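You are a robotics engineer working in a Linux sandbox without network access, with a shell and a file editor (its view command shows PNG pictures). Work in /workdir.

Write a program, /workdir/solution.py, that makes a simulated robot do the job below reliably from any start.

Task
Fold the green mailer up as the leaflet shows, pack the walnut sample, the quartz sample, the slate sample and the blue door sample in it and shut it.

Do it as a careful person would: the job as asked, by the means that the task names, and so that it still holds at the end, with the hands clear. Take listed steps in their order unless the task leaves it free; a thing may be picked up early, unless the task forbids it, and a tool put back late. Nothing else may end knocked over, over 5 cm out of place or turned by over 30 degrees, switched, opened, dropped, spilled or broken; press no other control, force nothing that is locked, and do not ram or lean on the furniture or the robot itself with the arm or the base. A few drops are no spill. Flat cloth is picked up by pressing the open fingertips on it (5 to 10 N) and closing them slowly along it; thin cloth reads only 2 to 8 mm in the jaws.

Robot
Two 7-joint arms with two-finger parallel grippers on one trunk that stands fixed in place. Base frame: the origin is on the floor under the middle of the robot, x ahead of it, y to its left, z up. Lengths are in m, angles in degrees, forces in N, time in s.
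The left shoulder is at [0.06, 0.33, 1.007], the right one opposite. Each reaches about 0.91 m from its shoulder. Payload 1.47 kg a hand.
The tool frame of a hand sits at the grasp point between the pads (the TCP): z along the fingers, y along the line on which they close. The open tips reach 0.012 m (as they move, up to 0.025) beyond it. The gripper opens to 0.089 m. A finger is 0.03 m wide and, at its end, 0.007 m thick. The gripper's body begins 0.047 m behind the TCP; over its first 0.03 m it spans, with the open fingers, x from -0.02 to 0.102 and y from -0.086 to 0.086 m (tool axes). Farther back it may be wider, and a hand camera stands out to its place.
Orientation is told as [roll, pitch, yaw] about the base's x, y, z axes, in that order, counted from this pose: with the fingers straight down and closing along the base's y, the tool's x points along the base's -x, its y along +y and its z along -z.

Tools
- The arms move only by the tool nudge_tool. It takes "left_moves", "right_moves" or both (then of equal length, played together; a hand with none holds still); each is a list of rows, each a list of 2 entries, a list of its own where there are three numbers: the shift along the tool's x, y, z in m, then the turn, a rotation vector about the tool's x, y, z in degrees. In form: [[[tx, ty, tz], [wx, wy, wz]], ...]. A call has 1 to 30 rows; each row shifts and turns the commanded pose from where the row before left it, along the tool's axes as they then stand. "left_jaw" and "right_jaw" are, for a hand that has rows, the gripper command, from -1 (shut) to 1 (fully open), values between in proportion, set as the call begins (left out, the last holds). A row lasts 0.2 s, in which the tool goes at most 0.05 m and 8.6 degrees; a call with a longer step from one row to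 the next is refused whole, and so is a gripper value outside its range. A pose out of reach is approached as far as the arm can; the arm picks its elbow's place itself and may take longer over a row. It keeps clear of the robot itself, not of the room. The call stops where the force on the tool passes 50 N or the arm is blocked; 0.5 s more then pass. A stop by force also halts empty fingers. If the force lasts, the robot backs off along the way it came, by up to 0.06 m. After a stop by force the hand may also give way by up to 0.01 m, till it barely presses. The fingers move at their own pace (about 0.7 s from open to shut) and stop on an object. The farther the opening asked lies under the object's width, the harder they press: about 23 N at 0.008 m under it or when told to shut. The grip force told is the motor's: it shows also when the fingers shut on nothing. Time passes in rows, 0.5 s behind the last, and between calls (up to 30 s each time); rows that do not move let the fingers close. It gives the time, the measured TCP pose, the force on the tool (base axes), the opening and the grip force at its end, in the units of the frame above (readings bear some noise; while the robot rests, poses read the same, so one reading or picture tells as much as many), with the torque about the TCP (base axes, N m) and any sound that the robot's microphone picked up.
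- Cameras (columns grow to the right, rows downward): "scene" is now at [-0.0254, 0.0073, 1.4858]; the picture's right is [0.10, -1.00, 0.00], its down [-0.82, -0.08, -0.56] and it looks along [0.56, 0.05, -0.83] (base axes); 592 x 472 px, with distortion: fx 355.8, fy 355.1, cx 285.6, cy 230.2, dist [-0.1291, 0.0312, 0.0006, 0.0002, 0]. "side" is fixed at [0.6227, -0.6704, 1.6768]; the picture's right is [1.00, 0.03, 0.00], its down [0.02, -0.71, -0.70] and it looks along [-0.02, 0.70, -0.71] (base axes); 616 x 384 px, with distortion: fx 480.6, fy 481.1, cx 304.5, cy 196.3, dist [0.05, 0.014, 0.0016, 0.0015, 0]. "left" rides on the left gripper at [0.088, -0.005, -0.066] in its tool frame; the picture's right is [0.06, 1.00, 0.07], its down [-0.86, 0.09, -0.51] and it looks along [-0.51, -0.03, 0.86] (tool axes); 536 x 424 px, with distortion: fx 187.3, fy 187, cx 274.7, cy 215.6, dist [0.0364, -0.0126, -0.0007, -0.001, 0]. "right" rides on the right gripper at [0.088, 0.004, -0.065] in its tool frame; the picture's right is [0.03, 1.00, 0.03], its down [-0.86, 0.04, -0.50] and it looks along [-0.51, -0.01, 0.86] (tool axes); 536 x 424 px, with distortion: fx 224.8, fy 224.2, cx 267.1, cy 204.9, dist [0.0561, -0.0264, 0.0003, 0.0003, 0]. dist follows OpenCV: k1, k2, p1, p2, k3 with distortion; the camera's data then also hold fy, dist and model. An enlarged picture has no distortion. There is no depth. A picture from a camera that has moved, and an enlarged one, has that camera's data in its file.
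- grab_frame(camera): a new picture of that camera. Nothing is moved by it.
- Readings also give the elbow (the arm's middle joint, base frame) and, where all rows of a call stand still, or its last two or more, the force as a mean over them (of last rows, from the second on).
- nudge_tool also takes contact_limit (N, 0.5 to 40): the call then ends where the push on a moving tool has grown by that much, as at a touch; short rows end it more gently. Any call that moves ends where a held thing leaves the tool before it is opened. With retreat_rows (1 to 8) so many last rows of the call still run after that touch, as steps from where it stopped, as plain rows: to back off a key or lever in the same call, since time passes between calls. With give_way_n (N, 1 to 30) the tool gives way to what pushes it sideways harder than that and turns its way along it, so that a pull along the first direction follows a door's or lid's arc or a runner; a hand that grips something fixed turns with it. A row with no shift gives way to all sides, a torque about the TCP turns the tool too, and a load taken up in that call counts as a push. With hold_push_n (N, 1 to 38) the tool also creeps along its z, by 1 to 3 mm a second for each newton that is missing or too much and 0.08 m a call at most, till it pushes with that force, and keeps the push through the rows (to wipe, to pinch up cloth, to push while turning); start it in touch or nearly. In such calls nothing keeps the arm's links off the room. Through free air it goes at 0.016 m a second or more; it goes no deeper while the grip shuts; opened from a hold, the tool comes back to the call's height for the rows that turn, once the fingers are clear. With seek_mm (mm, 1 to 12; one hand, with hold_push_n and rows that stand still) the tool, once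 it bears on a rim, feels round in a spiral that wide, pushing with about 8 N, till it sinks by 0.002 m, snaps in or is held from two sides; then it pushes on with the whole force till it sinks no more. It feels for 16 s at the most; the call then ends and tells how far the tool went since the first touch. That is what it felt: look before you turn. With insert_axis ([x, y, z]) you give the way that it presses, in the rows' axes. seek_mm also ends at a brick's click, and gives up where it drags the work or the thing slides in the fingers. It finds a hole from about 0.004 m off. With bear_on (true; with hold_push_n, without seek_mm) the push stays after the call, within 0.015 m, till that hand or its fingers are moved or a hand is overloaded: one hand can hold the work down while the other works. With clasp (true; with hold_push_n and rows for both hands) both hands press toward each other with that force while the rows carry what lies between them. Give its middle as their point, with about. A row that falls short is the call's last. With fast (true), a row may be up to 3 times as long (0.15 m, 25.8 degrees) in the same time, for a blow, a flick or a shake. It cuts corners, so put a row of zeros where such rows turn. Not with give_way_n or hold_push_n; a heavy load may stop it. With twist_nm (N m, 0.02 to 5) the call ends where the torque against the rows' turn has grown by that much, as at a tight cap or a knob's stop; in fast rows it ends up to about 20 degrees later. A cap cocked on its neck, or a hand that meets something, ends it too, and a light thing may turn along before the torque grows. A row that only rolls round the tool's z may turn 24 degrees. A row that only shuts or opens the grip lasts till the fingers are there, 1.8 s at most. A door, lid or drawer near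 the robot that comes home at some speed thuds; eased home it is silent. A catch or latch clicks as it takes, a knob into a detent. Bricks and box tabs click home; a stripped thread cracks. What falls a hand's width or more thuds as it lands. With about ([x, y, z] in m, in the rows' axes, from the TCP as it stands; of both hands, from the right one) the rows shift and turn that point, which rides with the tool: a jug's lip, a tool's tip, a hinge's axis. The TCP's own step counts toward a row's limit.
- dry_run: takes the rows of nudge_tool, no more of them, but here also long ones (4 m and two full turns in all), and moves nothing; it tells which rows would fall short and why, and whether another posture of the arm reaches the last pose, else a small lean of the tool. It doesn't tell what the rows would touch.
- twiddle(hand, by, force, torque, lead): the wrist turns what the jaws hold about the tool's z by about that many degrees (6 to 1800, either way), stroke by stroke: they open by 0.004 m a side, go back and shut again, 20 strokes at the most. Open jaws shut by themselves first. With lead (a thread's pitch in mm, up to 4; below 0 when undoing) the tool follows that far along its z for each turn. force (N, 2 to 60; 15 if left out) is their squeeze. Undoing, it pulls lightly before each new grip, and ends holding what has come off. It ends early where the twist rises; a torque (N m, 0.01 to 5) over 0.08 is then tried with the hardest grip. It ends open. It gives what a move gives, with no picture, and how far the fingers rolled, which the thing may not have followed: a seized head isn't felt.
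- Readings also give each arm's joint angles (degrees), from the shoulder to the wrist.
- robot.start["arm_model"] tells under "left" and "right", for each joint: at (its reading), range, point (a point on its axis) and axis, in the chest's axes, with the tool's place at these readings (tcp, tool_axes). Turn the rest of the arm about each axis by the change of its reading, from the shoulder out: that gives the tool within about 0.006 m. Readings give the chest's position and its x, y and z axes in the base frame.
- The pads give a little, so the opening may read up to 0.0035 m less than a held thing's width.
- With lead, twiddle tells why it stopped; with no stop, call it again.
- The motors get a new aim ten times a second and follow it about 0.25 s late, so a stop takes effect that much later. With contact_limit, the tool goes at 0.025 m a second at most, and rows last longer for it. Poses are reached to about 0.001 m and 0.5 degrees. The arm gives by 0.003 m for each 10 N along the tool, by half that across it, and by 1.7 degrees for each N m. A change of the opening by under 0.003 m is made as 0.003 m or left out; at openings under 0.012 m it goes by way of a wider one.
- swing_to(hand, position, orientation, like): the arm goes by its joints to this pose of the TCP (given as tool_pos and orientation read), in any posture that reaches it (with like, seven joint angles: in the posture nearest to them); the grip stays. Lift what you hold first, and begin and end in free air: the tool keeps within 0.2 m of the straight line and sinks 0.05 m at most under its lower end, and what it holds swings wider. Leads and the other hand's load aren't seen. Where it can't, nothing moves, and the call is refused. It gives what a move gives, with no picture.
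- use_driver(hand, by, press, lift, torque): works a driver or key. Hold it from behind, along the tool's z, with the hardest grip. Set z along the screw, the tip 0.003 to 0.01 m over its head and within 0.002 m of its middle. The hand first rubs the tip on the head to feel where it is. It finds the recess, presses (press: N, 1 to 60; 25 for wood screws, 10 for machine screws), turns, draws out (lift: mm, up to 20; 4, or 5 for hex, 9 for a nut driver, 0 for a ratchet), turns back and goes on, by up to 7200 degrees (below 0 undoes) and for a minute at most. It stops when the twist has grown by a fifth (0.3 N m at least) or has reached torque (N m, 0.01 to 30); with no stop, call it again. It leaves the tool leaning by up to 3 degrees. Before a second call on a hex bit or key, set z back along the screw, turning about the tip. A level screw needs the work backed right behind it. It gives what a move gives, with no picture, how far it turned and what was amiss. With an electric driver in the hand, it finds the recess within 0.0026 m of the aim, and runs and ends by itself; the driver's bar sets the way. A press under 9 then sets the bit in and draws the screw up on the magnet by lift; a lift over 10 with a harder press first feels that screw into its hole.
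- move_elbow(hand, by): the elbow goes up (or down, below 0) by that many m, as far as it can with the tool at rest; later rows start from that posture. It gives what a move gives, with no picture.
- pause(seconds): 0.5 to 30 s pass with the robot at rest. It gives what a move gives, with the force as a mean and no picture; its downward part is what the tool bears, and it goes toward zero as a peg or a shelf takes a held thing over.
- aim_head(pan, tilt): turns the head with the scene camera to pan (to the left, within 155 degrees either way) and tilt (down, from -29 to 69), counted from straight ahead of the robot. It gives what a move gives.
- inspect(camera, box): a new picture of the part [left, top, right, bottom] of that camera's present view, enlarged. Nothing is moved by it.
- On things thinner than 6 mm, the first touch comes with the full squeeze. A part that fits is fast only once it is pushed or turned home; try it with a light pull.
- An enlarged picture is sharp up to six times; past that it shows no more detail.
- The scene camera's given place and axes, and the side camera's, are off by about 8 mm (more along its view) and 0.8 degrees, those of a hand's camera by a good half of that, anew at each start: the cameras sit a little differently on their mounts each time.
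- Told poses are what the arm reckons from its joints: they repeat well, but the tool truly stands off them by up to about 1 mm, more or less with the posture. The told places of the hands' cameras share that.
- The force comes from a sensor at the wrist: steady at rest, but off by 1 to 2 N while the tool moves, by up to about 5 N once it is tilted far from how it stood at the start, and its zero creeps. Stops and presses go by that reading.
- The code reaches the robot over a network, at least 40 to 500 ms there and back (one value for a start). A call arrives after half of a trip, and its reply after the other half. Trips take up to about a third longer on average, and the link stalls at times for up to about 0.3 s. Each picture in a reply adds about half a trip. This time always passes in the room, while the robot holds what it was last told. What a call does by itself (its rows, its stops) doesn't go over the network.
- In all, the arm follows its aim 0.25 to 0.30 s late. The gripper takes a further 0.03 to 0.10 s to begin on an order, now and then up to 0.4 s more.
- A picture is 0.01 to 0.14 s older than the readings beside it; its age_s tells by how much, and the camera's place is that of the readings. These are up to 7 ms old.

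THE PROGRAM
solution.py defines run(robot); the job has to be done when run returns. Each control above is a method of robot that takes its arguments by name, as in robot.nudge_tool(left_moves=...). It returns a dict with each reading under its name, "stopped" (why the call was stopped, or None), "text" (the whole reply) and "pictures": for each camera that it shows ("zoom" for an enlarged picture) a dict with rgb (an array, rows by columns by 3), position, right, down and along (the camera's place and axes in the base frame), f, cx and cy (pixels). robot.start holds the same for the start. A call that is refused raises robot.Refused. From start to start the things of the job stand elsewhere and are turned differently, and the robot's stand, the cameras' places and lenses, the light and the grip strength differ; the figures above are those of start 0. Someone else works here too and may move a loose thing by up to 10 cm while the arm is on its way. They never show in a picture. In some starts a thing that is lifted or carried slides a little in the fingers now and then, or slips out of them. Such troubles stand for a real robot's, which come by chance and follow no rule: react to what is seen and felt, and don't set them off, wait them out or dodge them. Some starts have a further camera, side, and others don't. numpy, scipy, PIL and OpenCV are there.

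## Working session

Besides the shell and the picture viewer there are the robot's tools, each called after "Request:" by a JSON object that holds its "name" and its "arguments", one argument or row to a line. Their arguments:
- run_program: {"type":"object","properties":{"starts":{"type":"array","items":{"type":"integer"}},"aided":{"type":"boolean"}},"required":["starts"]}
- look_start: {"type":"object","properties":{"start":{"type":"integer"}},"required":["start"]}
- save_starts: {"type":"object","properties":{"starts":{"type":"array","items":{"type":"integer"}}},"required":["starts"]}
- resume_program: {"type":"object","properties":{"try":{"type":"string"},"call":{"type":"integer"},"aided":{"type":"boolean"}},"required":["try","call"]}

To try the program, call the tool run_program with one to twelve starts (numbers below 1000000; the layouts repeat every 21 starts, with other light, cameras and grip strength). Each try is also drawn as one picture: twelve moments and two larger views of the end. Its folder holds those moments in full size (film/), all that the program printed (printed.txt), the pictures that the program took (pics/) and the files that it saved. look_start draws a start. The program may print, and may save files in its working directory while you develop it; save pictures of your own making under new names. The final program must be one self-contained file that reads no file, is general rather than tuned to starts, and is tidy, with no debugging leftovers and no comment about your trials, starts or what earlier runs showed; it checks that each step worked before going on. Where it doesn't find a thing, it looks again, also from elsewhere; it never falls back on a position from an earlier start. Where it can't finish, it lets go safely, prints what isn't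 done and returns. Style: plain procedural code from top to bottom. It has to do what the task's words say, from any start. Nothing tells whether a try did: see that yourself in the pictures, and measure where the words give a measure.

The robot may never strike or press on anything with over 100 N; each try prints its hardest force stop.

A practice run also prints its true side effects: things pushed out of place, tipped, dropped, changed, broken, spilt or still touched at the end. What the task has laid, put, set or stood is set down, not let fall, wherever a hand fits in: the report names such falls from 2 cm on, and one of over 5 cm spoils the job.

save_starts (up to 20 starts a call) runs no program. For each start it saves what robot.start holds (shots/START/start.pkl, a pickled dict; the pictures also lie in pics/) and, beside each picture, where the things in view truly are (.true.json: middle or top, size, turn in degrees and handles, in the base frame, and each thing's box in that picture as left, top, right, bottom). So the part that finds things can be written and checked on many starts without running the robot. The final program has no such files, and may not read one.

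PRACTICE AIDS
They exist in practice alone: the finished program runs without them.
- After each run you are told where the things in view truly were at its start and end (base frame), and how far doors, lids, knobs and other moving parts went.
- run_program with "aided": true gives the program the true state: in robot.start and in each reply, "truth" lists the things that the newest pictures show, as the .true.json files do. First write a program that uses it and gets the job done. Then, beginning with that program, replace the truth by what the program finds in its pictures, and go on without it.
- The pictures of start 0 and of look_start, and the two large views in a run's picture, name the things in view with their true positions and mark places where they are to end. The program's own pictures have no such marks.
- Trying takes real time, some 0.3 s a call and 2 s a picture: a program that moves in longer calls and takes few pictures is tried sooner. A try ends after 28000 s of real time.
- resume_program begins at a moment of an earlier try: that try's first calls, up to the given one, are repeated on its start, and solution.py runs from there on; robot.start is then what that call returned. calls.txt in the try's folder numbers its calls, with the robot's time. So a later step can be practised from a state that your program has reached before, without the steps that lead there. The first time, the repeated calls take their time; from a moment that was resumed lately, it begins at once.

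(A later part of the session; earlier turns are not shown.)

```bash
cd /workdir && cat dev/fold*
```

```text
# ---------------------------------------------------------------- holding the mailer

def sided(hand, pitch, forward=0.0):
    """Camera toward the hand's own side; the body leans that way by pitch and toward the front by forward."""
    return tool(90 - 90 * SIDE[hand], pitch, -SIDE[hand] * forward)


def aside(hand):
    return at(SIDE[hand] * 290, -30, 150, sided(hand, 15))


def hold(hand, u, v, axes, push=22.0):
    """Presses the blank onto the table without pushing it sideways, and keeps pressing."""
    G["holder"], z = hand, CARD + lowest(axes)
    go({hand: at(u, v, z + 7, axes)}, step=15, wait=2)
    zero = force(hand)
    if not move({hand: at(u, v, z - 6, axes)}, step=3, contact_limit=3):
        raise Hindered("the blank wasn't felt")
    go({hand: shifted(hand, [0, 0, -push / 3])}, wait=1)
    for _ in range(2):
        felt = force(hand) - zero
        go({hand: shifted(hand, np.clip([felt[0] / 1.6, felt[1] / 1.6, (felt[2] - push) / 1.7], -8, 8))}, wait=1)
    go({hand: G["aim"][hand]}, hold_push_n=push, bear_on=True, insert_axis=(-G["aim"][hand][1][2]).tolist())
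    note("hold", hand); J(hand)


def let_go(hand):
    go({hand: shifted(hand, [0, 0, 35])}, step=12, wait=2)
    G["aim"][hand] = measured(hand)


def pinch_front(hand, u, pitch):
    """Comes in low from the front and takes the standing front wall between the pads."""
    G["holder"], s, axes = hand, SIDE[hand], sided(hand, pitch)
    v = -51.4 - 48 * cos(G["folds"]["front"])
    go({hand: [at(s * 170, -85, 110, axes), at(s * (u + 10), -85, 78, axes), at(s * u, v, 70, axes)]}, jaws={hand: 22}, wait=1)
    go({hand: at(s * u, v, 35, axes)}, step=5, contact_limit=8)
    go({hand: at(s * u, -51.4, 35, axes)}, jaws={hand: 0}, wait=3)
    note("pinch", hand)
    if not 1.5 < opening(hand) < 4.5:
        raise Hindered("the front wall isn't between the pads")


def leave_front(hand, u, pitch):
    s, axes = SIDE[hand], sided(hand, pitch)
    go({hand: at(s * u, -51.4, 35, axes)}, wait=1)
    go({hand: at(s * u, -51.4, 35, axes)}, jaws={hand: 22}, wait=2)
    move({hand: [at(s * u, -53, 70, axes), at(s * (u + 10), -85, 78, axes), at(s * 170, -85, 110, axes)]})
    go({h: aside(h) for h in HANDS})


def steady(hand, u, pitch, tilt=0.0, press=0.0):
    """The pose of a hand on the front wall that presses the box down, or tips it over its own side."""
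    s = SIDE[hand]
    turn, pivot = rot([0, s, 0], tilt), np.array([s * 98.0, 0, 0])
    return at(*(turn @ (np.array([s * u, -51.4, 35 - press]) - pivot) + pivot), turn @ sided(hand, pitch))


# ---------------------------------------------------------------- folding the tray

def sideways(hand, lean):
    """Camera up; the body leans far toward the hand's own side."""
    return tool(90 + 90 * SIDE[hand], -lean)


def behind_tuck(hand, angle, lean):
    return against("tuck", {"back": angle - 8, "lid": 9, "tuck": 3}, SIDE[hand] * 60, 232, sideways(hand, lean))


def near_hand():
    """The hand on the side where a blank that lies square to the table is easier to reach."""
    return "left" if G["square"] > 0 else "right"


def start_back():
    """Rocks the blank over the table's edge, so that a finger gets under its far end, and bends the back wall up."""
    if G["folds"].get("back", 0) < 20:
        bring_to_edge()
    hand = near_hand()
    s, holder = SIDE[hand], OTHER[hand]
    rocker, presser, lifter = tool(270), tool(270, 27), sideways(hand, 62)
    low, depth = lowest(lifter) + 4, 1 - 0.31 * table_place(at(-s * 30, -94, 0, DOWN)[0])[0]
    reach(holder, at(-s * 30, -109, 80, rocker))
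    go({holder: at(-s * 30, -109, 10, rocker),
        hand: [at(s * 200, 150, 130, tool(90 + s * 30, -20)), at(s * 130, 210, 90, lifter), at(s * 120, 230, low + 15, lifter)]}, jaws=SHUT)
    go({holder: at(-s * 30, -108, CARD - depth, rocker), hand: at(s * 120, 230, low, lifter)}, step=4, wait=1)
    note("seesaw", *HANDS); J("left"); J("right")
    go({hand: at(s * 62, 231, low, lifter)}, step=20)
    go({holder: [at(-s * 30, -109, z, rocker) for z in (-4, 0, 4, 10, 45)] + [at(s * 15, -15, z, presser) for z in (45, 35, 25, 19)]})
    # Rocking makes the blank slide a little toward the edge.
    G["origin"] = at(-s * 2, -10, 0, DOWN)[0]
    note("over", *HANDS)
    hold(holder, s * 17, -5, presser)
    go({hand: [behind_tuck(hand, a, 62) for a in range(16, 117, 10)]}, step=20, wait=12)
    note("B", *HANDS); J(hand)
    go({hand: [behind_tuck(hand, a, 62) for a in (95, 80, 65, 50)] + [at(s * 170, 175, 135, sideways(hand, 55))]}, step=25)
    let_go(holder)
    go({hand: [at(s * 290, 120, 150, tool(90)), aside(hand)], holder: at(-s * 40, -40, 150, rocker)})
    reach(holder, aside(holder))
    G["folds"]["back"] = 55
    locate("back", "lid")
    return G["folds"]["back"] > 45


def front_stands():
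    return G["folds"].get("front", 0) > 72


def fold_front():
    """Lifts the overhanging front wall from below and folds it far over, so that it springs back to upright."""
    if front_stands():
        return True
    holder = near_hand()
    hand, s = OTHER[holder], -SIDE[holder]
    skew = rot(UP, -25 * s)
    presser, lifter = sided(holder, 25), sided(hand, 0, 20) @ skew

    def below(angle, depth, gap):
        edge = np.array([s * 30, -51.4 - 57 * cos(angle), 57 * sin(angle)])
        return at(*(edge + lifter @ skew.T @ [0, s * (18 + gap), depth]), lifter)

    def outside(angle):
        axes = sided(hand, np.interp(angle, [90, 120], [0, 14]), np.interp(angle, [90, 130], [20, 10]))
        return against("front", {"front": angle}, s * 30, -95.4, axes @ rot(UP, np.interp(angle, [90, 130], [-25 * s, 0])))

    go({holder: [at(-s * 60, 0, 90, presser), at(s * 15, 16, 75, presser), at(s * 15, 16, 30, presser)],
        hand: [at(s * 170, -140, 90, lifter), at(s * 30, -140, 60, lifter), below(0, -15, 12)]}, jaws=SHUT)
    hold(holder, s * 15, 16, presser)
    go({hand: [below(0, 36, 12), below(0, 36, 2)]}, step=12)
    note("below", *HANDS); J(hand)
    go({hand: [below(*key, -2) for key in ((0, 36), (5, 30), (12, 25), (20, 21), (30, 18), (45, 15), (60, 14), (75, 14))]}, step=8)
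    note("F75", *HANDS)
    go({hand: [outside(a) for a in (90, 105, 120, 135)]}, step=10)
    # From here on the ears bear on the side flaps and have to give way.
    go({hand: [outside(142), outside(150)]}, step=2)
    go({hand: shifted(hand, [0, 0, -4])}, step=2, wait=18)
    note("F150", *HANDS); J(hand)
    go({hand: [outside(a) for a in (135, 110, 90, 70)] + [at(s * 30, -95, 90, lifter)]}, step=15)
    let_go(holder)
    go({holder: [at(-s * 10, 0, 90, presser), aside(holder)], hand: [at(s * 120, -95, 110, lifter), aside(hand)]})
    G["folds"]["front"] = 84
    locate("front", "back")
    return front_stands()


def work_spot():
    """Well onto the table, but while the lid still leans far back, near enough to reach behind it."""
    x, y, z = folding_spot()
    return np.array([x if G["folds"]["back"] > 70 else min(x, max(530, G["edge"] + 65)), y, z])


def at_spot():
    return np.linalg.norm(G["origin"] - work_spot()) < 25 and abs(wrap(G["yaw"] + 90)) < 8


def bring_to_spot():
    """Takes the mailer by its front wall and pushes it to where the work is done."""
    pinch_front("right", 30, 10)
    G["origin"], G["yaw"] = work_spot(), -90.0
    go({"right": steady("right", 30, 10)}, step=15)
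    leave_front("right", 30, 10)
    locate()


def finish_back():
    """Folds the back wall far over, so that it springs back to upright."""
    presser, pusher = sided("right", 33), tool(0, -25, 8)
    first = min(G["folds"]["back"] - 10, 70)

    def upon(angle, u, v):
        return against("lid" if v > 125 else "back", {"back": angle}, u, v, pusher)

    entry = behind_tuck("left", first, 50)
    beside = entry[0] + rot(UP, G["yaw"]) @ [-90, 0, 0], entry[1]
    go({"left": [at(-290, 120, 150, tool(90)), beside], "right": [at(170, -10, 100, presser), at(125, -12, 50, presser)]}, jaws=SHUT)
    hold("right", 125, -12, presser)
    go({"left": entry})
    go({"left": [behind_tuck("left", a, 50) for a in np.linspace(first, 146, 9)]}, step=20)
    note("B146", *HANDS); J("left")
    go({"left": [upon(140, -20, 170), upon(141, 20, 97)]}, step=12)
    go({"left": upon(150, 20, 97)}, step=3)
    go({"left": shifted("left", [0, 0, -9])}, step=3, wait=26)
    note("B150", *HANDS); J("left")
    go({"left": [upon(140, 20, 97), upon(130, -20, 170)] + [behind_tuck("left", a, 50) for a in (125, 110, 95, 80, 70)]}, step=20)
    go({"left": shifted("left", rot(UP, G["yaw"]) @ [-130, 0, 0])})
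    let_go("right")
    go({"left": [at(-290, 120, 150, tool(90)), aside("left")], "right": [at(170, -10, 100, presser), aside("right")]})
    G["folds"]["back"] = 85
    locate("front", "back", "lid")
    return G["folds"]["back"] > 77


def fold_ears(hand):
    """Sweeps the two ears of one side far in, low down, so that they spring back to square."""
    s, holder = SIDE[hand], OTHER[hand]
    ears = hand + " back ear", hand + " front ear"

    def back(angle, gap=0):
        axes = sided(hand, np.interp(angle, [100, 149], [35, 27]), np.interp(angle, [0, 60, 110], [-3, 15, 22]))
        return against(ears[0], {"back": 89, ears[0]: angle}, s * 125, 55.4 + lowest(axes), axes, gap)

    def front(angle, gap=0):
        axes = sided(hand, 20, np.interp(angle, [30, 130], [12, -4]))
        return against(ears[1], {"front": 90, ears[1]: angle}, s * 125, -55.4 - lowest(axes), axes, gap)

    pinch_front(holder, 45, 25)
    go({holder: steady(holder, 45, 25, press=7), hand: at(s * 200, 0, 70, sided(hand, 25))}, jaws={hand: 0})
    for ear, touch, v in zip(ears, (back, front), (90, -90)):
        if not G["folds"].get(ear):
            entry = touch(-10, 10)
            go({hand: [(at(s * 180, v, 25, DOWN)[0], entry[1]), entry]}, step=25)
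            go({hand: [touch(a) for a in (0, 15, 30, 45, 60, 75, 90, 105, 120, 135, 149)]}, step=10, wait=12)
            note(ear, *HANDS)
            go({hand: [touch(a) for a in (130, 110, 90, 70)] + [at(s * 180, v / 5, 25, sided(hand, 20))]}, step=18)
    go({hand: at(s * 200, 0, 95, sided(hand, 15))}, wait=1)
    pic = grab(hand)
    for ear, v in zip(ears, (85, -85)):
        unfolded = placed(ear, grid(np.array([s * 124, v, 0]), 0, (9, 9), 3).reshape(-1, 3), {"front": 90, "back": 82}, G["origin"], G["yaw"])
        G["folds"][ear] = 0 if shows_green(pic, unfolded) else 80
    go({hand: aside(hand)})
    leave_front(holder, 45, 25)
    locate("front", "back", "lid")
    return all(G["folds"][ear] for ear in ears)


def behind_wing(hand, angle, gap=0.0, back=89.5):
    folds = {"back": back, "lid": np.interp(angle, [0, 20, 60, 90, 130], [0, 6, 4, 0, -9]), hand + " wing": angle}
    return against(hand + " wing", folds, SIDE[hand] * 123, 165, sided(hand, 70), gap)


def roll_side(hand):
    """Raises a side flap, presses its top flat, rolls its inner wall over the ears and presses its tab into the slot."""
    s, holder = SIDE[hand], OTHER[hand]
    creases = hand + " outer", hand + " top", hand + " inner"
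    beside = grid(at(s * 110, 0, 0, DOWN)[0], G["yaw"], (4, 40), 4).reshape(-1, 3)

    def edge(side, u, z, pitch=0):
        """The pose that puts the fingertip's outer (1) or inner (-1) edge there."""
        axes = sided(hand, pitch)
        return at(*(np.array([s * u, -20, z]) - side * 15 * axes[:, 0]), axes)

    def under(outer, bend, pitch):
        turn, shift = panel_pose(creases[2], dict(zip(creases, (outer, bend, bend))))
        u, _, z = turn @ [s * 203, 0, 0] + shift
        return edge(-1, s * u, z, pitch)

    pinch_front(holder, 45, 25)
    pressing = steady(holder, 45, 25, press=9)
    if G["folds"].get(holder + " outer", 0) < 80:
        # While the back wall leans out, its ear stands too high for the side wall to close over it.
        beyond = at(s * 200, 110, 125, sided(hand, 70))
        go({holder: pressing, hand: [aside(hand), beyond, behind_wing(hand, 0, 8, 72)]}, jaws={hand: 0})
        go({hand: behind_wing(hand, 0, 0, 97)}, step=12, wait=3)
        go({hand: [behind_wing(hand, 0, 0, back) for back in (92, 89, 87, 85, 83)] + [behind_wing(hand, 0, 8, 78), beyond, aside(hand)]})
        note("straight")
    if G["folds"].get(creases[0], 0) < 20:
        go({hand: [edge(1, 270, 60, 42), edge(1, 261, 4, 42)], holder: [steady(holder, 45, 25), steady(holder, 45, 25, tilt=9)]},
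           step=20, turn=4, jaws={hand: 0}, wait=1)
        note("tilt", *HANDS)
        go({hand: edge(1, 218, 4, 42)}, step=15)
        go({holder: [steady(holder, 45, 25), pressing]}, turn=3, wait=1)
        lift = (10, 5, 42), (20, 7, 42), (35, 8, 40), (50, 8, 35), (65, 8, 25), (80, 8, 15), (90, 10, 10), (90, 20, 10)
        go({hand: [under(*key) for key in lift] + [edge(1, 96, 80, 10), edge(1, 95, 70, 3)]}, step=10)
    else:
        go({hand: [edge(1, 270, 60, 40), edge(1, 225, 4, 40)], holder: pressing}, step=20, jaws={hand: 0})
        lift = (170, 23), (135, 27), (112, 42), (102, 48), (102, 60), (98, 68), (85, 74), (80, 75)
        go({hand: [edge(-1, *key, 40) for key in lift] + [edge(1, 99, 58, 20), edge(1, 96, 59, 3)]}, step=6, turn=4)
    note("lift", hand)
    if G["folds"].get(creases[1]):
        go({hand: edge(1, 84, 50)}, step=2)
    else:
        go({hand: [edge(1, 95, 60, -11), edge(1, 95, 44, -11)]}, step=3, turn=3, wait=12)
        note("top", hand)
        if local(measured(hand)[0])[2] < 50:
            raise Hindered("the side wall wasn't felt")
        G["folds"][creases[1]] = 50
        go({hand: [edge(1, 90, 45, -6), edge(1, 84, 46)]}, step=1, wait=3)
    note("in", hand)
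    go({hand: [edge(1, *key) for key in ((70, 38), (67, 21), (72, 8))]}, step=5, contact_limit=25)
    note("roll", hand)
    G["click"] = False
    for depth in (12, 16, 20, 24):
        if not G["click"]:
            braced = pressing[0] + rot(UP, G["yaw"]) @ [-s * depth, 0, 0], pressing[1]
            go({hand: [edge(1, *key, -3) for key in ((80, 11), (90, 15), (91 + depth, 15))], holder: [pressing, pressing, braced]}, step=3, wait=2)
            note("push", hand)
            go({hand: edge(1, 93 + depth, 3, -3)}, step=2, wait=4)
            note("drag", hand)
            go({hand: edge(1, 86, 6, -3), holder: pressing}, step=2)
    lookout = edge(1, 68, 76)
    go({hand: [edge(1, 72, 18), lookout]}, wait=3)
    note("up", hand)
    seated = not shows_green(grab(hand), beside)
    if seated:
        go({hand: [edge(1, 112, z) for z in (72, 67, 63, 59, 55, 51, 47, 43)]}, wait=8)
        note("press", hand)
        height = local(measured(hand)[0])[2]
        go({hand: [edge(1, 112, z) for z in (50, 57, 64, 74)] + [lookout]}, wait=3)
        seated = height < (63 if G["click"] else 61) and not shows_green(grab(hand), beside)
    go({hand: [at(s * 97, -18, 100, sided(hand, 0)), aside(hand)]})
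    leave_front(holder, 45, 25)
    G["folds"].update(zip(creases, (89.5, 94, 85.4) if seated else (40, 50, 66)))
    if seated:
        G["folds"].update({hand + " front ear": 89.5, hand + " back ear": 89.5}, front=89, back=89)
    locate()
    return seated


# ---------------------------------------------------------------- packing

def look_inside(hand):
    """The samples seen in the tray, each as its place in the mailer's frame and points on its top."""
    reach(hand, at(-SIDE[hand] * 10, -25, 245, sided(hand, 0)))
    go({hand: G["aim"][hand]}, jaws={hand: 89}, wait=1)
    pic = zoom(hand, grid(G["origin"], G["yaw"], (100, 50), 50).reshape(-1, 3), 30)
    blocks, packed = [], []
    for size, z, trust in ((SAMPLE, CARD, 1), (SAMPLE, CARD + SAMPLE[2], 0.96), (ON_EDGE, CARD, 0.7)):
        blocks += [(trust * score, place, yaw, size) for score, place, yaw in find_blocks(pic, G["origin"] + z * UP, 85, 1, 4, size, in_tray)]
    for score, place, yaw, size in sorted(blocks, key=lambda block: -block[0]):
        if score > CLEAR and all(np.linalg.norm((local(place) - other)[:2]) > 30 for other, _ in packed):
            packed.append((local(place), grid(local(place) + size[2] * UP, yaw - G["yaw"], (size[0] / 2, size[1] / 2), 2).reshape(-1, 3)))
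    keep("inside", [pic]); log("inside", [(round(b[0], 2), fmt(local(b[1])), b[3][2]) for b in sorted(blocks, key=lambda b: -b[0])[:6]], len(packed))
    upper = [place for place, _ in packed if place[2] > 10]
    return packed + [(place, top) for place, top in G["packed"] if place[2] < 10 and any(np.linalg.norm((place - other)[:2]) <= 30 for other in upper)]


def in_tray(_, points):
    u, v, _ = ((points - G["origin"]) @ rot(UP, G["yaw"])).T
    return (abs(u) < 84) & (abs(v) < 44)


def free_slot(packed):
    """Where the next sample goes: on the floor if there is room for it and the fingers, else on another sample."""
    tops = np.vstack([top for _, top in packed] + [np.zeros((0, 3))])
    for v in (26, -20, -23):
        for u in (35, -35, 37, -37):
            along, across, _ = abs(tops - [u, v, 0]).T
            if not ((along < 37) & (across < 22)).any():
                return np.array([u, v, CARD])
    piles = [(tops[(abs(tops - place)[:, :2] < [30, 19]).all(1), 2].max(), np.hypot(*place[:2]), *place[:2]) for place, _ in packed]
    z, _, u, v = min(piles)
    return np.array([np.clip(u, -42, 42), np.clip(v, -10, 24), z])


def fetch(sample, others, slot, attempt):
    """Carries a sample low over the table to the tray's side and over its wall to a slot. Gives the hand, if it was taken."""
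    hand = "left" if sample[0][1] > folding_spot()[1] else "right"
    s, width, pitch = SIDE[hand], SAMPLE[0], 18 * (slot[1] > -15)
    choices = [grip for grip in grips(sample, [hand], [width], [pitch], obstacles(others)) if grip[0] < 150]
    if not choices or attempt % 3 == 2:
        put_aside(sample, others, attempt // 3)
        return None
    taken = pick(sample, hand, choices[0][2], pitch, width)
    if not taken:
        rest(hand)
        return None
    side = at(s * 325, 0, 0, DOWN)[0]
    way = route(hand, *taken, side, pitch, width, obstacles(others))
    (bearing, first), (_, last) = wrist_turn(hand, way[-1]), wrist_turn(hand, (side, tool(G["yaw"] + 270)))
    headings = -s * (bearing + np.linspace(first, max(wrap(last + 90) - 90, -160), 4))
    if move({hand: way + [grip_pose(side + CARRY * UP, tool(heading, pitch), width) for heading in headings]}):
        move({hand: shifted(hand, [0, 0, 100])})
        rest(hand)
        return None
    locate()
    keys = (s * 250, -10, CARRY), (s * 175, -18, 30), (s * 165, -18, 72), (slot[0], -18, 72), (slot[0], slot[1] - 2, 68), (*slot[:2], slot[2] + 40), slot
    way = [grip_pose(at(*key, DOWN)[0], tool(G["yaw"] + 270, pitch), width) for key in keys]
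    if not move({hand: way[:-1]}, wait=1):
        height = lower(hand, way[-1])
        note("down", hand)
        if height > 22 and opening(hand) > width - 5:
            lay_down(hand, headings[-1], side, pitch, width, way[-2::-1])
            return hand
        release(hand, width + 4)
    u, v, z = local(G["aim"][hand][0])
    clear = min(v, -22) if abs(u) < 260 else v
    go({hand: [(at(*key, DOWN)[0], G["aim"][hand][1]) for key in ((u, v, max(z + 10, 75)), (u, clear, 110), (u, clear - 20, 260))]})
    return hand


def pull_inward(hand, place, top):
    """Draws a sample that lies where the tuck or a wing has to go away from the wall. False if there was no need."""
    shift = np.array([max(0, -78 - top[:, 0].min()) - max(0, top[:, 0].max() - 78), max(0, -40 - top[:, 1].min()), 0])
    if abs(shift).max() < 5:
        return False
    axes = tool(270, 18 * (place[1] > -15))
    spot = np.array([np.clip(place[0], -65, 65), np.clip(place[1], -30, 28), top[0, 2] + lowest(axes)])
    reach(hand, at(0, -40, 260, axes))
    go({hand: [at(spot[0], -22, 110, axes), at(*spot[:2], 75, axes), at(*spot + 15 * UP, axes)]}, jaws={hand: 0}, wait=1)
    if move({hand: at(*spot - 8 * UP, axes)}, step=4, contact_limit=3):
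        go({hand: [shifted(hand, [0, 0, -3]), shifted(hand, rot(UP, G["yaw"]) @ (1.4 * shift) - 3 * UP)]}, step=5, wait=1)
    go({hand: [shifted(hand, [0, 0, 50]), at(spot[0], -22, 110, axes), at(0, -40, 260, axes)]})
    return True


def tidy_tray(hand):
    """Looks into the tray and draws the samples in it clear of the walls."""
    for _ in range(4):
        rest(hand)
        locate()
        G["packed"] = look_inside(hand)
        if not any(pull_inward(hand, *block) for block in G["packed"]):
            break
    rest(hand)


def pack():
    """Fetches samples until four are in the tray."""
    misses = 0
    rest(*HANDS)
    if "packed" in G:
        tidy_tray("right")
    G.setdefault("packed", [])
    for _ in range(12):
        samples = find_samples(4 - len(G["packed"])) if len(G["packed"]) < 4 else find_samples(1, (0, 25, -25), SURE)
        if not samples or not at_spot():
            break
        first = np.argmin([np.linalg.norm(place - G["origin"]) for place, _ in samples])
        hand = fetch(samples.pop(first), samples, free_slot(G["packed"]), misses)
        misses = 0 if hand else misses + 1
        if hand:
            tidy_tray(hand)
    return len(G["packed"]) >= 4 and not samples


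# ---------------------------------------------------------------- shutting

def crease_tuck():
    """Takes the tuck by its side edge and turns it far over."""
    def pinch(angle, out=0.0):
        turn, shift = panel_pose("tuck", {**G["folds"], "tuck": angle})
        axes = rot([1, 0, 0], angle) @ sided("left", 70)
        return at(*(turn @ [-66, 236, CARD / 2] + shift - out * axes[:, 2]), axes)

    first = G["folds"].get("tuck", 0)
    pinch_front("right", 30, 10)
    go({"right": steady("right", 30, 10, press=7), "left": [at(-260, 0, 200, sided("left", 40)), pinch(first, 110), pinch(first)]}, jaws={"left": 44})
    go({"left": pinch(first)}, jaws={"left": 0})
    note("tuck", "left")
    if opening("left") < 1.5:
        raise Hindered("the tuck isn't between the pads")
    go({"left": [pinch(a) for a in np.linspace(first, 120, 21)]}, wait=12)
    note("T120", *HANDS); J("left")
    go({"left": [pinch(a) for a in range(114, 65, -8)]})
    go({"left": pinch(66)}, jaws={"left": 30})
    move({"left": pinch(66, 110)})
    go({"left": [pinch(66, 120), pinch(33, 120), pinch(0, 120)]})
    leave_front("right", 30, 10)
    G["folds"]["tuck"] = 66
    locate("lid", "tuck")
    return G["folds"]["tuck"] > 50


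def crease_wing(hand):
    """Sweeps a wing far in, so that it springs back to square."""
    s, holder, wing = SIDE[hand], OTHER[hand], hand + " wing"
    pinch_front(holder, 30, 10)
    go({holder: steady(holder, 30, 10, press=7),
        hand: [at(s * 230, 0, 150, sided(hand, 60)), at(s * 190, 90, 120, sided(hand, 70)), behind_wing(hand, 0, 25)]}, jaws={hand: 0})
    go({hand: [behind_wing(hand, a) for a in range(0, 151, 15)] + [behind_wing(hand, 150, 0, 86)]}, step=10, wait=35)
    note(wing, *HANDS)
    go({hand: [behind_wing(hand, a) for a in (130, 110, 90, 70)] + [at(s * 190, 10, 120, sided(hand, 70)), aside(hand)]}, step=20)
    leave_front(holder, 30, 10)
    G["folds"][wing] = 86
    locate("lid", "tuck", wing)
    return G["folds"][wing] > 77


def shut_lid():
    """Sets the half-open hand astride the lid's corner, steers the tuck inside the front wall and presses the lid home."""
    hand, gap = "right" if G["origin"][1] < 0 else "left", 45

    def outside(name, v, lid, tuck):
        turn, shift = panel_pose(name, {"back": 90, "lid": lid, "tuck": tuck})
        return turn @ [0, v, 0] + shift

    def tips(point, side, lean):
        axes = sided(hand, 0, lean)
        return at(*(point + side * gap / 2 * np.array([0, cos(lean), sin(lean)]) + shortening(gap) * axes[:, 2]), axes)

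    def astride(lid, tuck, rise=0.0):
        near = outside("tuck", 241.2, lid, tuck)
        far = min((outside("lid", v, lid, tuck) for v in np.arange(130, 195, 0.25)), key=lambda p: abs(np.linalg.norm(p - near) - gap))
        return tips(near + rise * UP, 1, max(np.degrees(np.arctan2(far[2] - near[2], far[1] - near[1])), -10, -0.4 * lid))

    folding = (0, 70), (3, 90), (10, 100), (18, 105), (26, 108), (33, 111), (40, 114), (47, 116), (54, 116), (59, 115), (64, 111)
    closing = (70, 14), (77, 9), (84, 3), (90, -2), (93, -2)
    axes, first = sided(hand, 0), max(G["folds"]["lid"], 0)
    go({hand: at(SIDE[hand] * 200, 20, 230, axes)}, jaws={hand: gap})
    if first < 75:
        go({hand: [astride(first, 55, 30), astride(first, 55)]})
        for pose in [astride(max(lid, min(first, 54)), tuck) for lid, tuck in folding] + [tips(outside("lid", 164, lid, 0), -1, lean) for lid, lean in closing]:
            if move({hand: pose}, step=8):
                go({hand: pose}, step=4)
            note("lid", hand)
            if np.linalg.norm(force(hand)) > 20:
                raise Hindered("the lid is caught")
        move({hand: shifted(hand, [0, 0, 30])}, step=8)
    go({hand: at(0, -38, 95, axes)}, jaws={hand: 0}, wait=3)
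    move({hand: at(0, -38, 55, axes)}, step=4, contact_limit=8)
    note("home", hand)
    pause(3)
    height = local(measured(hand)[0])[2]
    go({hand: at(0, -38, 80, axes)}, step=5)
    go({hand: [at(0, -38, 120, axes), at(SIDE[hand] * 210, 0, 100, sided(hand, 30))]}, jaws={hand: 89}, wait=10)
    note("check", hand)
    G["folds"].update(lid=89, tuck=90)
    locate()
    pic = zoom(hand, mailer_points(), 30)
    scan_crease(pic, "lid")
    note("locate", pic, 1.0, ["lid"])
    return height < 61 and G["folds"]["lid"] > 82
```

```bash
cd /workdir && cat dev/core.py dev/model.py dev/see.py
```

```text
import cv2
import numpy as np
from scipy import ndimage
from scipy.spatial.transform import Rotation

HANDS = ("left", "right")
SIDE = {"left": -1, "right": 1}
OTHER = {"left": "right", "right": "left"}
SHUT = dict.fromkeys(HANDS, 0)
DOWN = np.diag([-1.0, 1.0, -1.0])
UP = np.array([0.0, 0.0, 1.0])
TIP = 24.5
G = {}


class Unfinished(Exception):
    """The job can't go on."""


class Hindered(Exception):
    """A step met something unplanned and has to begin again."""


def unit(a):
    a = np.asarray(a, float)
    return a / np.linalg.norm(a)


def rot(axis, degrees):
    x, y, z = unit(axis)
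    k = np.array([[0, -z, y], [z, 0, -x], [-y, x, 0]])
    a = np.radians(degrees)
    return np.eye(3) + np.sin(a) * k + (1 - np.cos(a)) * k @ k


def sin(degrees):
    return np.sin(np.radians(degrees))


def cos(degrees):
    return np.cos(np.radians(degrees))


def wrap(degrees, period=360):
    return (degrees + period / 2) % period - period / 2


def tool(heading, pitch=0.0, roll=0.0):
    """Fingers down, camera toward heading; the body leans toward the camera by pitch and to its left by roll."""
    return rot(UP, heading) @ rot([0, 1, 0], pitch) @ rot([1, 0, 0], -roll) @ np.diag([1.0, -1.0, -1.0])


def at(u, v, z, axes):
    """A fingertip pose given in the mailer's frame."""
    turn = rot(UP, G["yaw"])
    return G["origin"] + turn @ np.array([u, v, z], float), turn @ axes


def local(point):
    return rot(UP, -G["yaw"]) @ (point - G["origin"])


def measured(hand):
    axes = Rotation.from_euler("xyz", G["reply"][hand + "_orientation"], degrees=True).as_matrix() @ DOWN
    return 1000 * np.array(G["reply"][hand + "_tool_pos"]) + TIP * axes[:, 2], axes


def force(hand):
    return np.array(G["reply"][hand + "_ft_force"], float)


def shifted(hand, by):
    point, axes = G["aim"][hand]
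    return point + np.asarray(by, float), axes


def move(paths, step=35.0, turn=8.0, jaws=None, wait=0, **options):
    """Takes each hand's fingertip through its list of poses. True if the move was stopped."""
    paths = {h: p if isinstance(p, list) else [p] for h, p in paths.items()}
    poses = {h: [G["aim"][h]] for h in paths}
    for i in range(max(len(p) for p in paths.values())):
        legs = {}
        for h, path in paths.items():
            (a, first), (b, last) = poses[h][-1], path[min(i, len(path) - 1)]
            legs[h] = a, first, b - a, Rotation.from_matrix(first.T @ last).as_rotvec()
        rows = max(max(np.linalg.norm(d) / step, np.degrees(np.linalg.norm(w)) / turn) for _, _, d, w in legs.values())
        rows = max(1, int(np.ceil(rows - 1e-6)))
        for h, (a, first, d, w) in legs.items():
            poses[h] += [(a + d * k / rows, first @ Rotation.from_rotvec(w * k / rows).as_matrix()) for k in range(1, rows + 1)]
    for h in poses:
        poses[h] += poses[h][-1:] * wait
    for begin in range(0, len(poses[h]) - 1, 30):
        args = dict(options)
        for h in poses:
            part = [(p - TIP * axes[:, 2], axes) for p, axes in poses[h][begin:begin + 31]]
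            args[h + "_moves"] = [[(ra.T @ (b - a) / 1000).tolist(), Rotation.from_matrix(ra.T @ rb).as_rotvec(degrees=True).tolist()]
                                  for (a, ra), (b, rb) in zip(part, part[1:])]
            if jaws and h in jaws:
                args[h + "_jaw"] = float(np.clip(jaws[h] / 44.4 - 1, -1, 1))
            G["aim"][h] = poses[h][begin:begin + 31][-1]
        G["reply"] = G["robot"].nudge_tool(**args)
        G["click"] |= "heard: click" in G["reply"]["text"]
        if G["reply"]["stopped"] or "out of reach" in G["reply"]["text"]:
            G["aim"] = {h: measured(h) for h in HANDS}
            return True
    return False


def go(paths, **options):
    """A move that nothing should stop."""
    if move(paths, **options):
        raise Hindered(G["reply"]["stopped"] or "a pose is out of reach")


def opening(hand):
    return 1000 * G["reply"][hand + "_width"]


def pause(seconds):
    G["reply"] = G["robot"].pause(seconds=seconds)


def swing(hand, pose, like):
    point, axes = pose
    G["reply"] = G["robot"].swing_to(hand=hand, position=((point - TIP * axes[:, 2]) / 1000).tolist(), like=[float(q) for q in like],
                                     orientation=Rotation.from_matrix(axes @ DOWN).as_euler("xyz", degrees=True).tolist())
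    G["aim"][hand] = measured(hand) if G["reply"]["stopped"] else pose


def begin(robot):
    G.clear()
    G.update(robot=robot, reply=robot.start, lens={}, folds={}, click=False, mirages=[], holder=None, origin=np.array([550.0, 0.0, 740.0]), yaw=-90.0)
    G["mount"] = {name: np.zeros(6) for name in ("scene", *HANDS)}
    G["aim"] = {h: measured(h) for h in HANDS}


def mirrored(points):
    return points + [(-u, v) for u, v in points[::-1]]


CARD = 3.0
# Panel: parent, a point of its crease, the way it folds, and its outline on the flat blank.
PANELS = {
    "base": (None, None, None, mirrored([(98.3, -51.4), (98.3, 51.4)])),
    "front": ("base", (0, -51.4), (-1, 0), mirrored([(4, -98), (9, -102), (11, -108.5), (95, -108.5), (95, -51.4)])),
    "back": ("base", (0, 51.4), (1, 0), mirrored([(95, 51.4), (95, 109.5)])),
    "lid": ("back", (0, 109.5), (1, 0), mirrored([(87, 109.5), (87, 209.2)])),
    "tuck": ("lid", (0, 209.2), (1, 0), mirrored([(81, 209.2), (81, 238.5), (78, 249.5), (70, 257.5), (59, 260.5)])),
}
for name, s in SIDE.items():
    for part, parent, u, outline in (
            (" outer", "base", 98.3, [(98.3, -53), (156.1, -53), (156.1, 53), (98.3, 53)]),
            (" top", name + " outer", 156.1, [(156.1, -49.3), (163.1, -49.3), (163.1, 49.3), (156.1, 49.3)]),
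            (" inner", name + " top", 163.1, [(163.1, -49.3), (219.4, -46), (219.4, 46), (163.1, 49.3)]),
            (" front ear", "front", 95, [(95, -107.5), (116, -106), (140, -92), (140, -59), (136, -55), (95, -55)]),
            (" back ear", "back", 95, [(95, 55), (136, 55), (140, 59), (140, 92), (116, 106), (95, 107.5)]),
            (" wing", "lid", 87, [(87, 112.5), (95, 114), (105, 121), (115, 129), (125, 140), (136, 155), (136, 185), (87, 202)])):
        PANELS[name + part] = parent, (s * u, 0), (0, -s), [(s * a, b) for a, b in outline[::s]]


def panel_pose(name, folds):
    """Rotation and shift that take a panel from the flat blank to where the given folds put it."""
    parent, point, axis, _ = PANELS[name]
    if parent is None:
        return np.eye(3), np.zeros(3)
    outer, shift = panel_pose(parent, folds)
    turn, point = rot([*axis, 0], folds.get(name, 0)), np.array([*point, CARD / 2])
    return outer @ turn, shift + outer @ (point - turn @ point)


def within(outline, points):
    inside = np.zeros(points.shape[:-1], bool)
    x, y = points[..., 0], points[..., 1]
    for (a, b), (c, d) in zip(outline, outline[1:] + outline[:1]):
        if b != d:
            inside ^= ((b > y) != (d > y)) & (x < a + (y - b) * (c - a) / (d - b))
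    return inside


FINGERS = np.array([(x, s * np.interp(d, [0, 2, 7, 8, 40, 49, 56], [4.8, 6.4, 6.8, 13, 13, 21.5, 33]), -d)
                    for d in range(57) for x in (-15, -7, 0, 7, 15) for s in (-1, 0, 1)])


def against(name, folds, u, v, axes, gap=0.0, inner=False):
    """The pose at which the shut fingers, their tip level with (u, v) of the blank, touch a panel's outer or inner face."""
    turn, shift = panel_pose(name, folds)
    points = FINGERS @ (turn.T @ axes).T + [u, v, 0]
    depths = points[within(PANELS[name][3], points), 2]
    depth = CARD + gap - depths.min() if inner else -gap - depths.max()
    return at(*(turn @ [u, v, depth] + shift), axes)


def lowest(axes):
    """How far the shut fingers reach below their tip's middle."""
    return -(FINGERS @ axes[2]).min()


SAMPLE = (60, 40, 16)
TABLE_WIDTH = 1300
LEAFLET_WIDTH, LEAFLET_LEAN = 412, 30
MIDDLE = (0, 35)
ON_EDGE = (60, 16, 40)
CLEAR, SURE = 0.35, 0.5
CARRY = 24
ARM = 636
# Concave corners of the blank, for the left and the right fingertip, between which it can neither slip nor turn.
CAGES = [((-s * 150, -72), (s * u, v))[::order] for u, v in ((150, 72), (93, 221)) for s in (1, -1) for order in (1, -1)]


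# ---------------------------------------------------------------- cameras

def picture(name, shot):
    rgb = np.asarray(shot["rgb"], np.float32)
    return dict(name=name, rgb=rgb, place=1000 * np.array(shot["position"], float), dist=shot.get("dist", np.zeros(5)),
                axes=np.array([shot["right"], shot["down"], shot["along"]], float).T,
                focal=np.array([shot["f"], shot.get("fy", shot["f"])]), middle=np.array([shot["cx"], shot["cy"]]))


def project(pic, points):
    mount = G["mount"][pic["name"]]
    d = ((points - pic["place"]) @ pic["axes"] - mount[:3]) @ Rotation.from_rotvec(mount[3:], degrees=True).as_matrix()
    depth = np.maximum(d[..., 2], 0.45 * np.linalg.norm(d, axis=-1))
    x, y = d[..., 0] / depth, d[..., 1] / depth
    k1, k2, p1, p2, k3 = pic["dist"]
    r = np.minimum(x * x + y * y, 2)
    gain = 1 + r * (k1 + r * (k2 + r * k3))
    bent = x * gain + 2 * p1 * x * y + p2 * (r + 2 * x * x), y * gain + p1 * (r + 2 * y * y) + 2 * p2 * x * y
    return pic["middle"] + pic["focal"] * np.stack(bent, -1)


def read(image, pixels):
    pixels = np.asarray(pixels, np.float32)
    return cv2.remap(image, pixels[..., 0], pixels[..., 1], cv2.INTER_LINEAR, borderMode=cv2.BORDER_REPLICATE)


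def shown(pic, pixels):
    return ((pixels > 2) & (pixels < np.array(pic["rgb"].shape[1::-1]) - 3)).all(-1)


def grid(middle, yaw, half, cell):
    """Level points in rows and columns along the two axes of a frame turned by yaw."""
    a, b = (np.arange(-(h // cell), h // cell + 1) * cell for h in half)
    turn = rot(UP, yaw)
    return middle + a[:, None, None] * turn[:, 0] + b[None, :, None] * turn[:, 1]


def grab(name):
    G["lens"][name] = picture(name, G["robot"].grab_frame(camera=name)["pictures"][name])
    G["lens"][name]["tool"] = measured(name) if name in HANDS else None
    return G["lens"][name]


def zoom(name, points, margin):
    """An enlarged picture of these points and so many mm around them."""
    lens = G["lens"].get(name) or grab(name)
    if name in HANDS:
        (then, old), (now, new) = lens["tool"], measured(name)
        points = (points - now) @ new @ old.T + then
    pixels = project(lens, np.vstack([points + margin * way for way in np.vstack([np.eye(3), -np.eye(3)])]))
    size = np.array(lens["rgb"].shape[1::-1])
    span = size * min(1, (np.ptp(pixels, axis=0) / size).max())
    corner = np.clip((pixels.min(0) + pixels.max(0) - span) / 2, 0, size - span)
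    return picture(name, G["robot"].inspect(camera=name, box=[int(c) for c in (*corner, *(corner + span))])["pictures"]["zoom"])


def green(pic):
    """How surely each pixel shows the mailer's green, from 0 to 1."""
    if "green" not in pic:
        r, g, b = np.moveaxis(cv2.GaussianBlur(pic["rgb"], (0, 0), 0.7), 2, 0)
        pic["green"] = np.clip(((g - r) / (g + r + 20) - 0.04) / 0.13, 0, 1) * np.clip((g - b) / 5, 0, 1) * np.clip((b - r + 14) / 10, 0, 1)
    return pic["green"]


def shows_green(pic, points):
    keep("green", [pic]); log("green", read(green(pic), project(pic, points[None])).mean().round(2), project(pic, points).mean(0))
    return read(green(pic), project(pic, points[None])).mean() > 0.4


def tones(pic):
    """Brightness and two colour differences, all on a log scale."""
    if "tones" not in pic:
        r, g, b = np.moveaxis(np.log(cv2.GaussianBlur(pic["rgb"], (0, 0), 0.7) + 25), 2, 0)
        pic["tones"] = np.dstack([(r + g + b) / 3, 1.5 * (r - g), 1.5 * (g - b)])
    return pic["tones"]


# ---------------------------------------------------------------- finding the mailer

def placed(name, points, folds, origin, yaw):
    turn, shift = panel_pose(name, folds)
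    return origin + (points @ turn.T + shift) @ rot(UP, yaw).T


def spot_mailer(pic):
    """Sets the mailer's rough place and turn by matching its outline over the whole table."""
    cell, middle = 4, np.array([600, 0, G["origin"][2]])
    points = grid(middle, 0, (600, 900), cell)
    pixels = project(pic, points)
    seen = (read(green(pic), pixels) * shown(pic, pixels)).astype(np.float32)
    found = []
    for yaw in G["yaw"] + np.arange(-60, 61, 5) if G["folds"] else range(0, 360, 5):
        shape = np.zeros((161, 161), np.float32)
        for name, panel in PANELS.items():
            rays = placed(name, np.array([(*p, CARD) for p in panel[3]]), G["folds"], G["origin"], yaw) - pic["place"]
            shadow = pic["place"] + rays * (middle[2] - pic["place"][2]) / rays[:, 2:] - G["origin"]
            cv2.fillPoly(shape, [np.round(shadow[:, 1::-1] / cell + 80).astype(np.int32)], 1)
        match = cv2.filter2D(seen, -1, 2 * shape - cv2.dilate(shape, np.ones((13, 13))), borderType=cv2.BORDER_CONSTANT) / shape.sum()
        found.append((match.max(), yaw, points.reshape(-1, 3)[match.argmax()]))
    _, G["yaw"], G["origin"] = max(found, key=lambda f: f[0])


def rims():
    """Points along each panel's outline, their outward directions, and whether they lie on a cut edge."""
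    result = {}
    for name, (_, _, _, outline) in PANELS.items():
        rows = []
        for a, b in zip(np.array(outline, float), np.roll(outline, -1, 0)):
            count = int(np.linalg.norm(b - a) // 5)
            rows += [(*(a + (b - a) * (k + 0.5) / count), 0, *unit([(b - a)[1], (a - b)[0], 0])) for k in range(count)]
        points, out = np.hsplit(np.array(rows), 2)
        result[name] = points, out, ~np.any([within(p[3], points + 0.5 * out) for p in PANELS.values()], 0)
    return result


RIMS = rims()


def covered(pic, points, reach):
    """Whether the mailer lies on the sight line to each point, at most that far behind it."""
    hit = np.zeros(len(points), bool)
    for name, panel in PANELS.items():
        turn, shift = panel_pose(name, G["folds"])
        eye = (local(pic["place"]) - shift) @ turn
        rays = (points - pic["place"]) @ rot(UP, G["yaw"]) @ turn
        for face in (0, CARD):
            t = (face - eye[2]) / (rays[:, 2] + 1e-9)
            hit |= (t > 0) & ((t - 1) * np.linalg.norm(rays, axis=1) < reach) & within(panel[3], eye + t[:, None] * rays)
    return hit


def rim_profiles(pic, names, reach):
    """For each point where a panel's green should be seen to end: its panel, its place on the blank, the outward
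    direction in the picture, the pixels along that direction, and how sharply the green falls off at each."""
    rows = []
    for name in names:
        points, out, cut = RIMS[name]
        turn, shift = panel_pose(name, G["folds"])
        sight = (local(pic["place"]) - shift) @ turn - points
        sight /= np.linalg.norm(sight, axis=1)[:, None]
        facing = (sight * out).sum(1)
        points = points + np.outer((sight[:, 2] > 0) ^ (~cut & (facing > 0)), [0, 0, CARD])
        near = placed(name, np.stack([points, points + np.cross(UP, out), points + 4 * out], 1), G["folds"], G["origin"], G["yaw"])
        rows.append([column[abs(sight[:, 2]) > 0.04] for column in (np.full(len(cut), name), points, near, cut & (facing > 0.45))])
    panel, points, near, brown = (np.concatenate(column) for column in zip(*rows))
    pixels = project(pic, near)
    normal = (pixels[:, 1] - pixels[:, 0])[:, ::-1] * [1, -1]
    normal *= (np.sign((normal * (pixels[:, 2] - pixels[:, 0])).sum(1)) / (np.linalg.norm(normal, axis=1) + 1e-9))[:, None]
    keep = shown(pic, pixels[:, 0]) & ~covered(pic, near[:, 0], -4) & (brown | ~covered(pic, near[:, 2], 1000))
    line = pixels[keep, :1] + np.arange(-reach - 2, reach + 2.1, 0.5)[:, None] * normal[keep, None]
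    level = read(green(pic), line) if keep.any() else line[..., 0]
    return panel[keep], points[keep], normal[keep], line[:, 4:-4], level[:, 1:-7] - level[:, 7:-1]


def rim_matches(pic, reach):
    """The rim points that are found within so many pixels, with where they are found; and their share of all."""
    panel, points, normal, line, fall = rim_profiles(pic, PANELS, reach)
    best = (fall * np.exp(-0.7 * np.linspace(-1, 1, fall.shape[1]) ** 2)).argmax(1)
    keep = np.flatnonzero(fall[np.arange(len(best)), best] > 0.4)
    target, normal = line[keep, best[keep]], normal[keep]
    if len(keep):
        offsets = np.arange(-3, 3.1, 0.5)
        slope = np.maximum(-np.diff(read(pic["rgb"][..., 1] - pic["rgb"][..., 0], target[:, None] + offsets[:, None] * normal[:, None])), 0.01) ** 3
        target = target + normal * (slope @ (offsets[1:] - 0.25) / slope.sum(1))[:, None]
    return panel[keep], points[keep], normal, target, len(keep) / max(len(best), 40)


def fit_mailer(pics, creases=(), cameras=(), height=False, reaches=(16, 12, 8, 4, 2, 2)):
    """Refines the mailer's place, the named creases and the named cameras' mounts. Gives the least share of its rim seen."""
    def apply(x):
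        G["origin"] = np.array([x[0], x[1], x[2] if height else G["origin"][2]])
        G["yaw"] = wrap(x[3])
        G["folds"].update(zip(creases, x[4:]))
        G["mount"].update(zip(cameras, x[4 + len(creases):].reshape(-1, 6)))

    def misses(x):
        apply(x)
        parts = [np.zeros(0)]
        for pic, (panel, points, normal, target, _) in zip(pics, found):
            world = points.copy()
            for name in set(panel):
                world[panel == name] = placed(name, points[panel == name], G["folds"], G["origin"], G["yaw"])
            parts.append(((project(pic, world) - target) * normal).sum(1))
        return np.concatenate(parts)

    prior = np.array([*G["origin"], G["yaw"], *(G["folds"].get(c, 0) for c in creases), *[0] * 6 * len(cameras)], float)
    spread = np.array([50, 50, 50, 20] + [4] * len(creases) + [3, 3, 3, 0.3, 0.3, 0.3] * len(cameras))
    x = np.concatenate([prior[:4 + len(creases)]] + [G["mount"][c] for c in cameras])
    for reach in reaches:
        found = [rim_matches(pic, reach) for pic in pics]
        miss = misses(x)
        slopes = np.array([misses(x + 0.01 * e) - miss for e in np.eye(len(x))]) / 0.01
        step = np.zeros(len(x))
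        for _ in range(8):
            weighted = slopes / (1 + ((miss + step @ slopes) / (0.35 * reach)) ** 2) / reach
            step = -np.linalg.solve(weighted @ slopes.T + np.diag(spread ** -2.0), weighted @ miss + (x - prior) / spread ** 2)
        x = x + step
        apply(x)
    return min(f[4] for f in found)


def scan_crease(pic, name):
    """Sets a crease to the angle at which the rims that turn with it fit the picture best."""
    moving = [name]
    for panel in PANELS:
        if PANELS[panel][0] in moving:
            moving.append(panel)
    expected, scores = G["folds"].get(name, 0), {}
    for angle in range(-21, 130, 3):
        G["folds"][name] = angle
        scores[angle] = (rim_profiles(pic, moving, 2)[4].max(1) - 0.3).sum() - 0.01 * abs(angle - expected)
    G["folds"][name] = max(scores, key=scores.get)


# ---------------------------------------------------------------- finding the table, the leaflet and the samples

def line_strength(pic, points, across):
    """How much the colour changes across each row of points, along most of that row."""
    ahead, behind = project(pic, points + across), project(pic, points - across)
    change = np.linalg.norm(read(tones(pic), ahead) - read(tones(pic), behind), axis=-1)
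    usable = shown(pic, ahead) & (read(green(pic), ahead) + read(green(pic), behind) < 0.5)
    ranked = np.sort(np.where(usable, change, np.inf), axis=1)
    count = usable.sum(1)
    return np.where(count > 0.25 * usable.shape[1], ranked[np.arange(len(count)), count // 3], 0)


def find_edge(pics, nearest, farthest, yaws, half):
    """Sets the table's front edge: its x at y = 0, and the direction that leads square onto the table."""
    found = []
    for yaw in yaws:
        points = grid(np.array([(nearest + farthest) / 2, 0, G["origin"][2]]), yaw, ((farthest - nearest) / 2, half), 2)[:, ::4]
        strength = sum(np.sqrt(line_strength(pic, points, rot(UP, yaw) @ [3, 0, 0])) for pic in pics)
        x, y, _ = points[strength.argmax(), 0]
        found.append((strength.max(), x + y * sin(yaw) / cos(yaw), yaw))
    _, G["edge"], G["square"] = max(found)


def on_table(depth, left, z=0.0):
    """The point so far behind the table's edge and so far along it to the left."""
    return np.stack(np.broadcast_arrays(depth, left, z), -1) @ rot(UP, G["square"]).T + [G["edge"], 0, G["origin"][2]]


def table_place(points):
    return (points - on_table(0, 0)) @ rot(UP, G["square"])


def find_ends(pic):
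    """Sets where the table ends on the right and on the left."""
    lefts = np.arange(-1000.0, 1000, 4)
    strength = ndimage.maximum_filter1d(line_strength(pic, on_table(np.arange(20, 520, 8), lefts[:, None]), rot(UP, G["square"]) @ [0, 6, 0]), 9)
    span = TABLE_WIDTH // 4
    first = (np.sqrt(strength[:-span]) + np.sqrt(strength[span:])).argmax()
    G["ends"] = lefts[first], lefts[first + span]


def leaflet_points(foot, yaw, left, up):
    """Points of a leaflet that stands with the middle of its foot there."""
    return foot + np.stack([up * sin(LEAFLET_LEAN), left, up * cos(LEAFLET_LEAN)], -1) @ rot(UP, yaw).T


def find_leaflet(pic):
    """Sets the place and turn of the leaflet, a light sheet, from its foot and its two sides. Gives how clearly they show."""
    t = np.linspace(0.05, 0.95, 12)
    feet = on_table(np.arange(280, 700, 6.0), np.arange(G["ends"][0] + 200, G["ends"][1] - 200, 6)[:, None]).reshape(-1, 1, 3)
    light, found = np.log(pic["rgb"][..., 1:].mean(2) + 25), []
    for yaw in G["square"] + np.arange(-24, 25, 2):
        levels = []
        for inset in (5, -5):
            half = LEAFLET_WIDTH / 2 - inset
            left, up = np.r_[(2 * t - 1) * half, 0 * t + half, 0 * t - half], np.r_[0 * t + 1.5 * inset, 220 * t, 220 * t]
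            levels.append(read(light, project(pic, leaflet_points(feet, yaw, left, up))))
        score = np.clip(levels[0] - levels[1], -0.1, 0.25).mean(1)
        found.append((score.max(), yaw, feet[score.argmax(), 0]))
    score, yaw, foot = max(found, key=lambda f: f[0])
    G["leaflet"] = foot, yaw
    return score


def block_scores(pic, middle, yaw, half, cell, size):
    """For a block of this size and turn, standing at each point of a grid: how clearly its four sides show."""
    points, lines, score = grid(middle, yaw, half, cell), [], 0
    for z in (size[2], 0):
        image = read(tones(pic), project(pic, points + z * UP))
        slopes = [np.roll(image, 1, axis) - np.roll(image, -1, axis) for axis in (0, 1)]
        power = [(s * s).sum(-1, keepdims=True) for s in slopes]
        runs = (int(0.9 * size[1] / cell) | 1, 1), (1, int(0.9 * size[0] / cell) | 1)
        lines.append([np.linalg.norm(cv2.blur(s * p / (sum(power) + 1e-6) / (np.sqrt(sum(power)) + 0.1), run), axis=-1)
                      for s, p, run in zip(slopes, power, runs)])
    toward = (pic["place"] - points) @ rot(UP, yaw)
    for axis, (upper, lower) in enumerate(zip(*lines)):
        for sign in (-1, 1):
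            side = np.where(sign * toward[..., axis] > 0, (upper + lower) / 2, upper)
            score = score + 0.25 / (0.01 + np.roll(side, -sign * round(size[axis] / 2 / cell), axis))
    inner = int(size[0] / 2 / cell) + 2
    keep = (slice(inner, -inner),) * 2
    return points[keep].reshape(-1, 3), (shown(pic, project(pic, points)) / score)[keep].ravel()


def find_blocks(pic, middle, radius, cell, count, size=SAMPLE, allowed=None):
    """The clearest blocks around a point, each as its score, the middle of its foot and the direction of its length."""
    rows, blocks = [], []
    for yaw in range(-90, 90, 10 if cell > 2 else 3):
        points, score = block_scores(pic, middle, yaw, (radius + 40, radius + 40), cell, size)
        score *= (np.linalg.norm(points - middle, axis=1) < radius) & (allowed(pic, points) if allowed else True)
        best = np.argpartition(-score, 600)[:600]
        tops = points[best, None] + grid(size[2] * UP, yaw, (0.4 * size[0], 0.4 * size[1]), 12).reshape(-1, 3)
        bare = read(green(pic), project(pic, tops)).mean(1) < 0.3
        rows.append(np.column_stack([score[best] * bare, points[best], np.full(600, yaw)]))
    rows = np.vstack(rows)
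    while len(rows) and len(blocks) < count:
        row = rows[rows[:, 0].argmax()]
        blocks.append((row[0], row[1:4], row[4]))
        rows = rows[np.linalg.norm(rows[:, 1:4] - row[1:4], axis=1) > 35]
    return blocks
```

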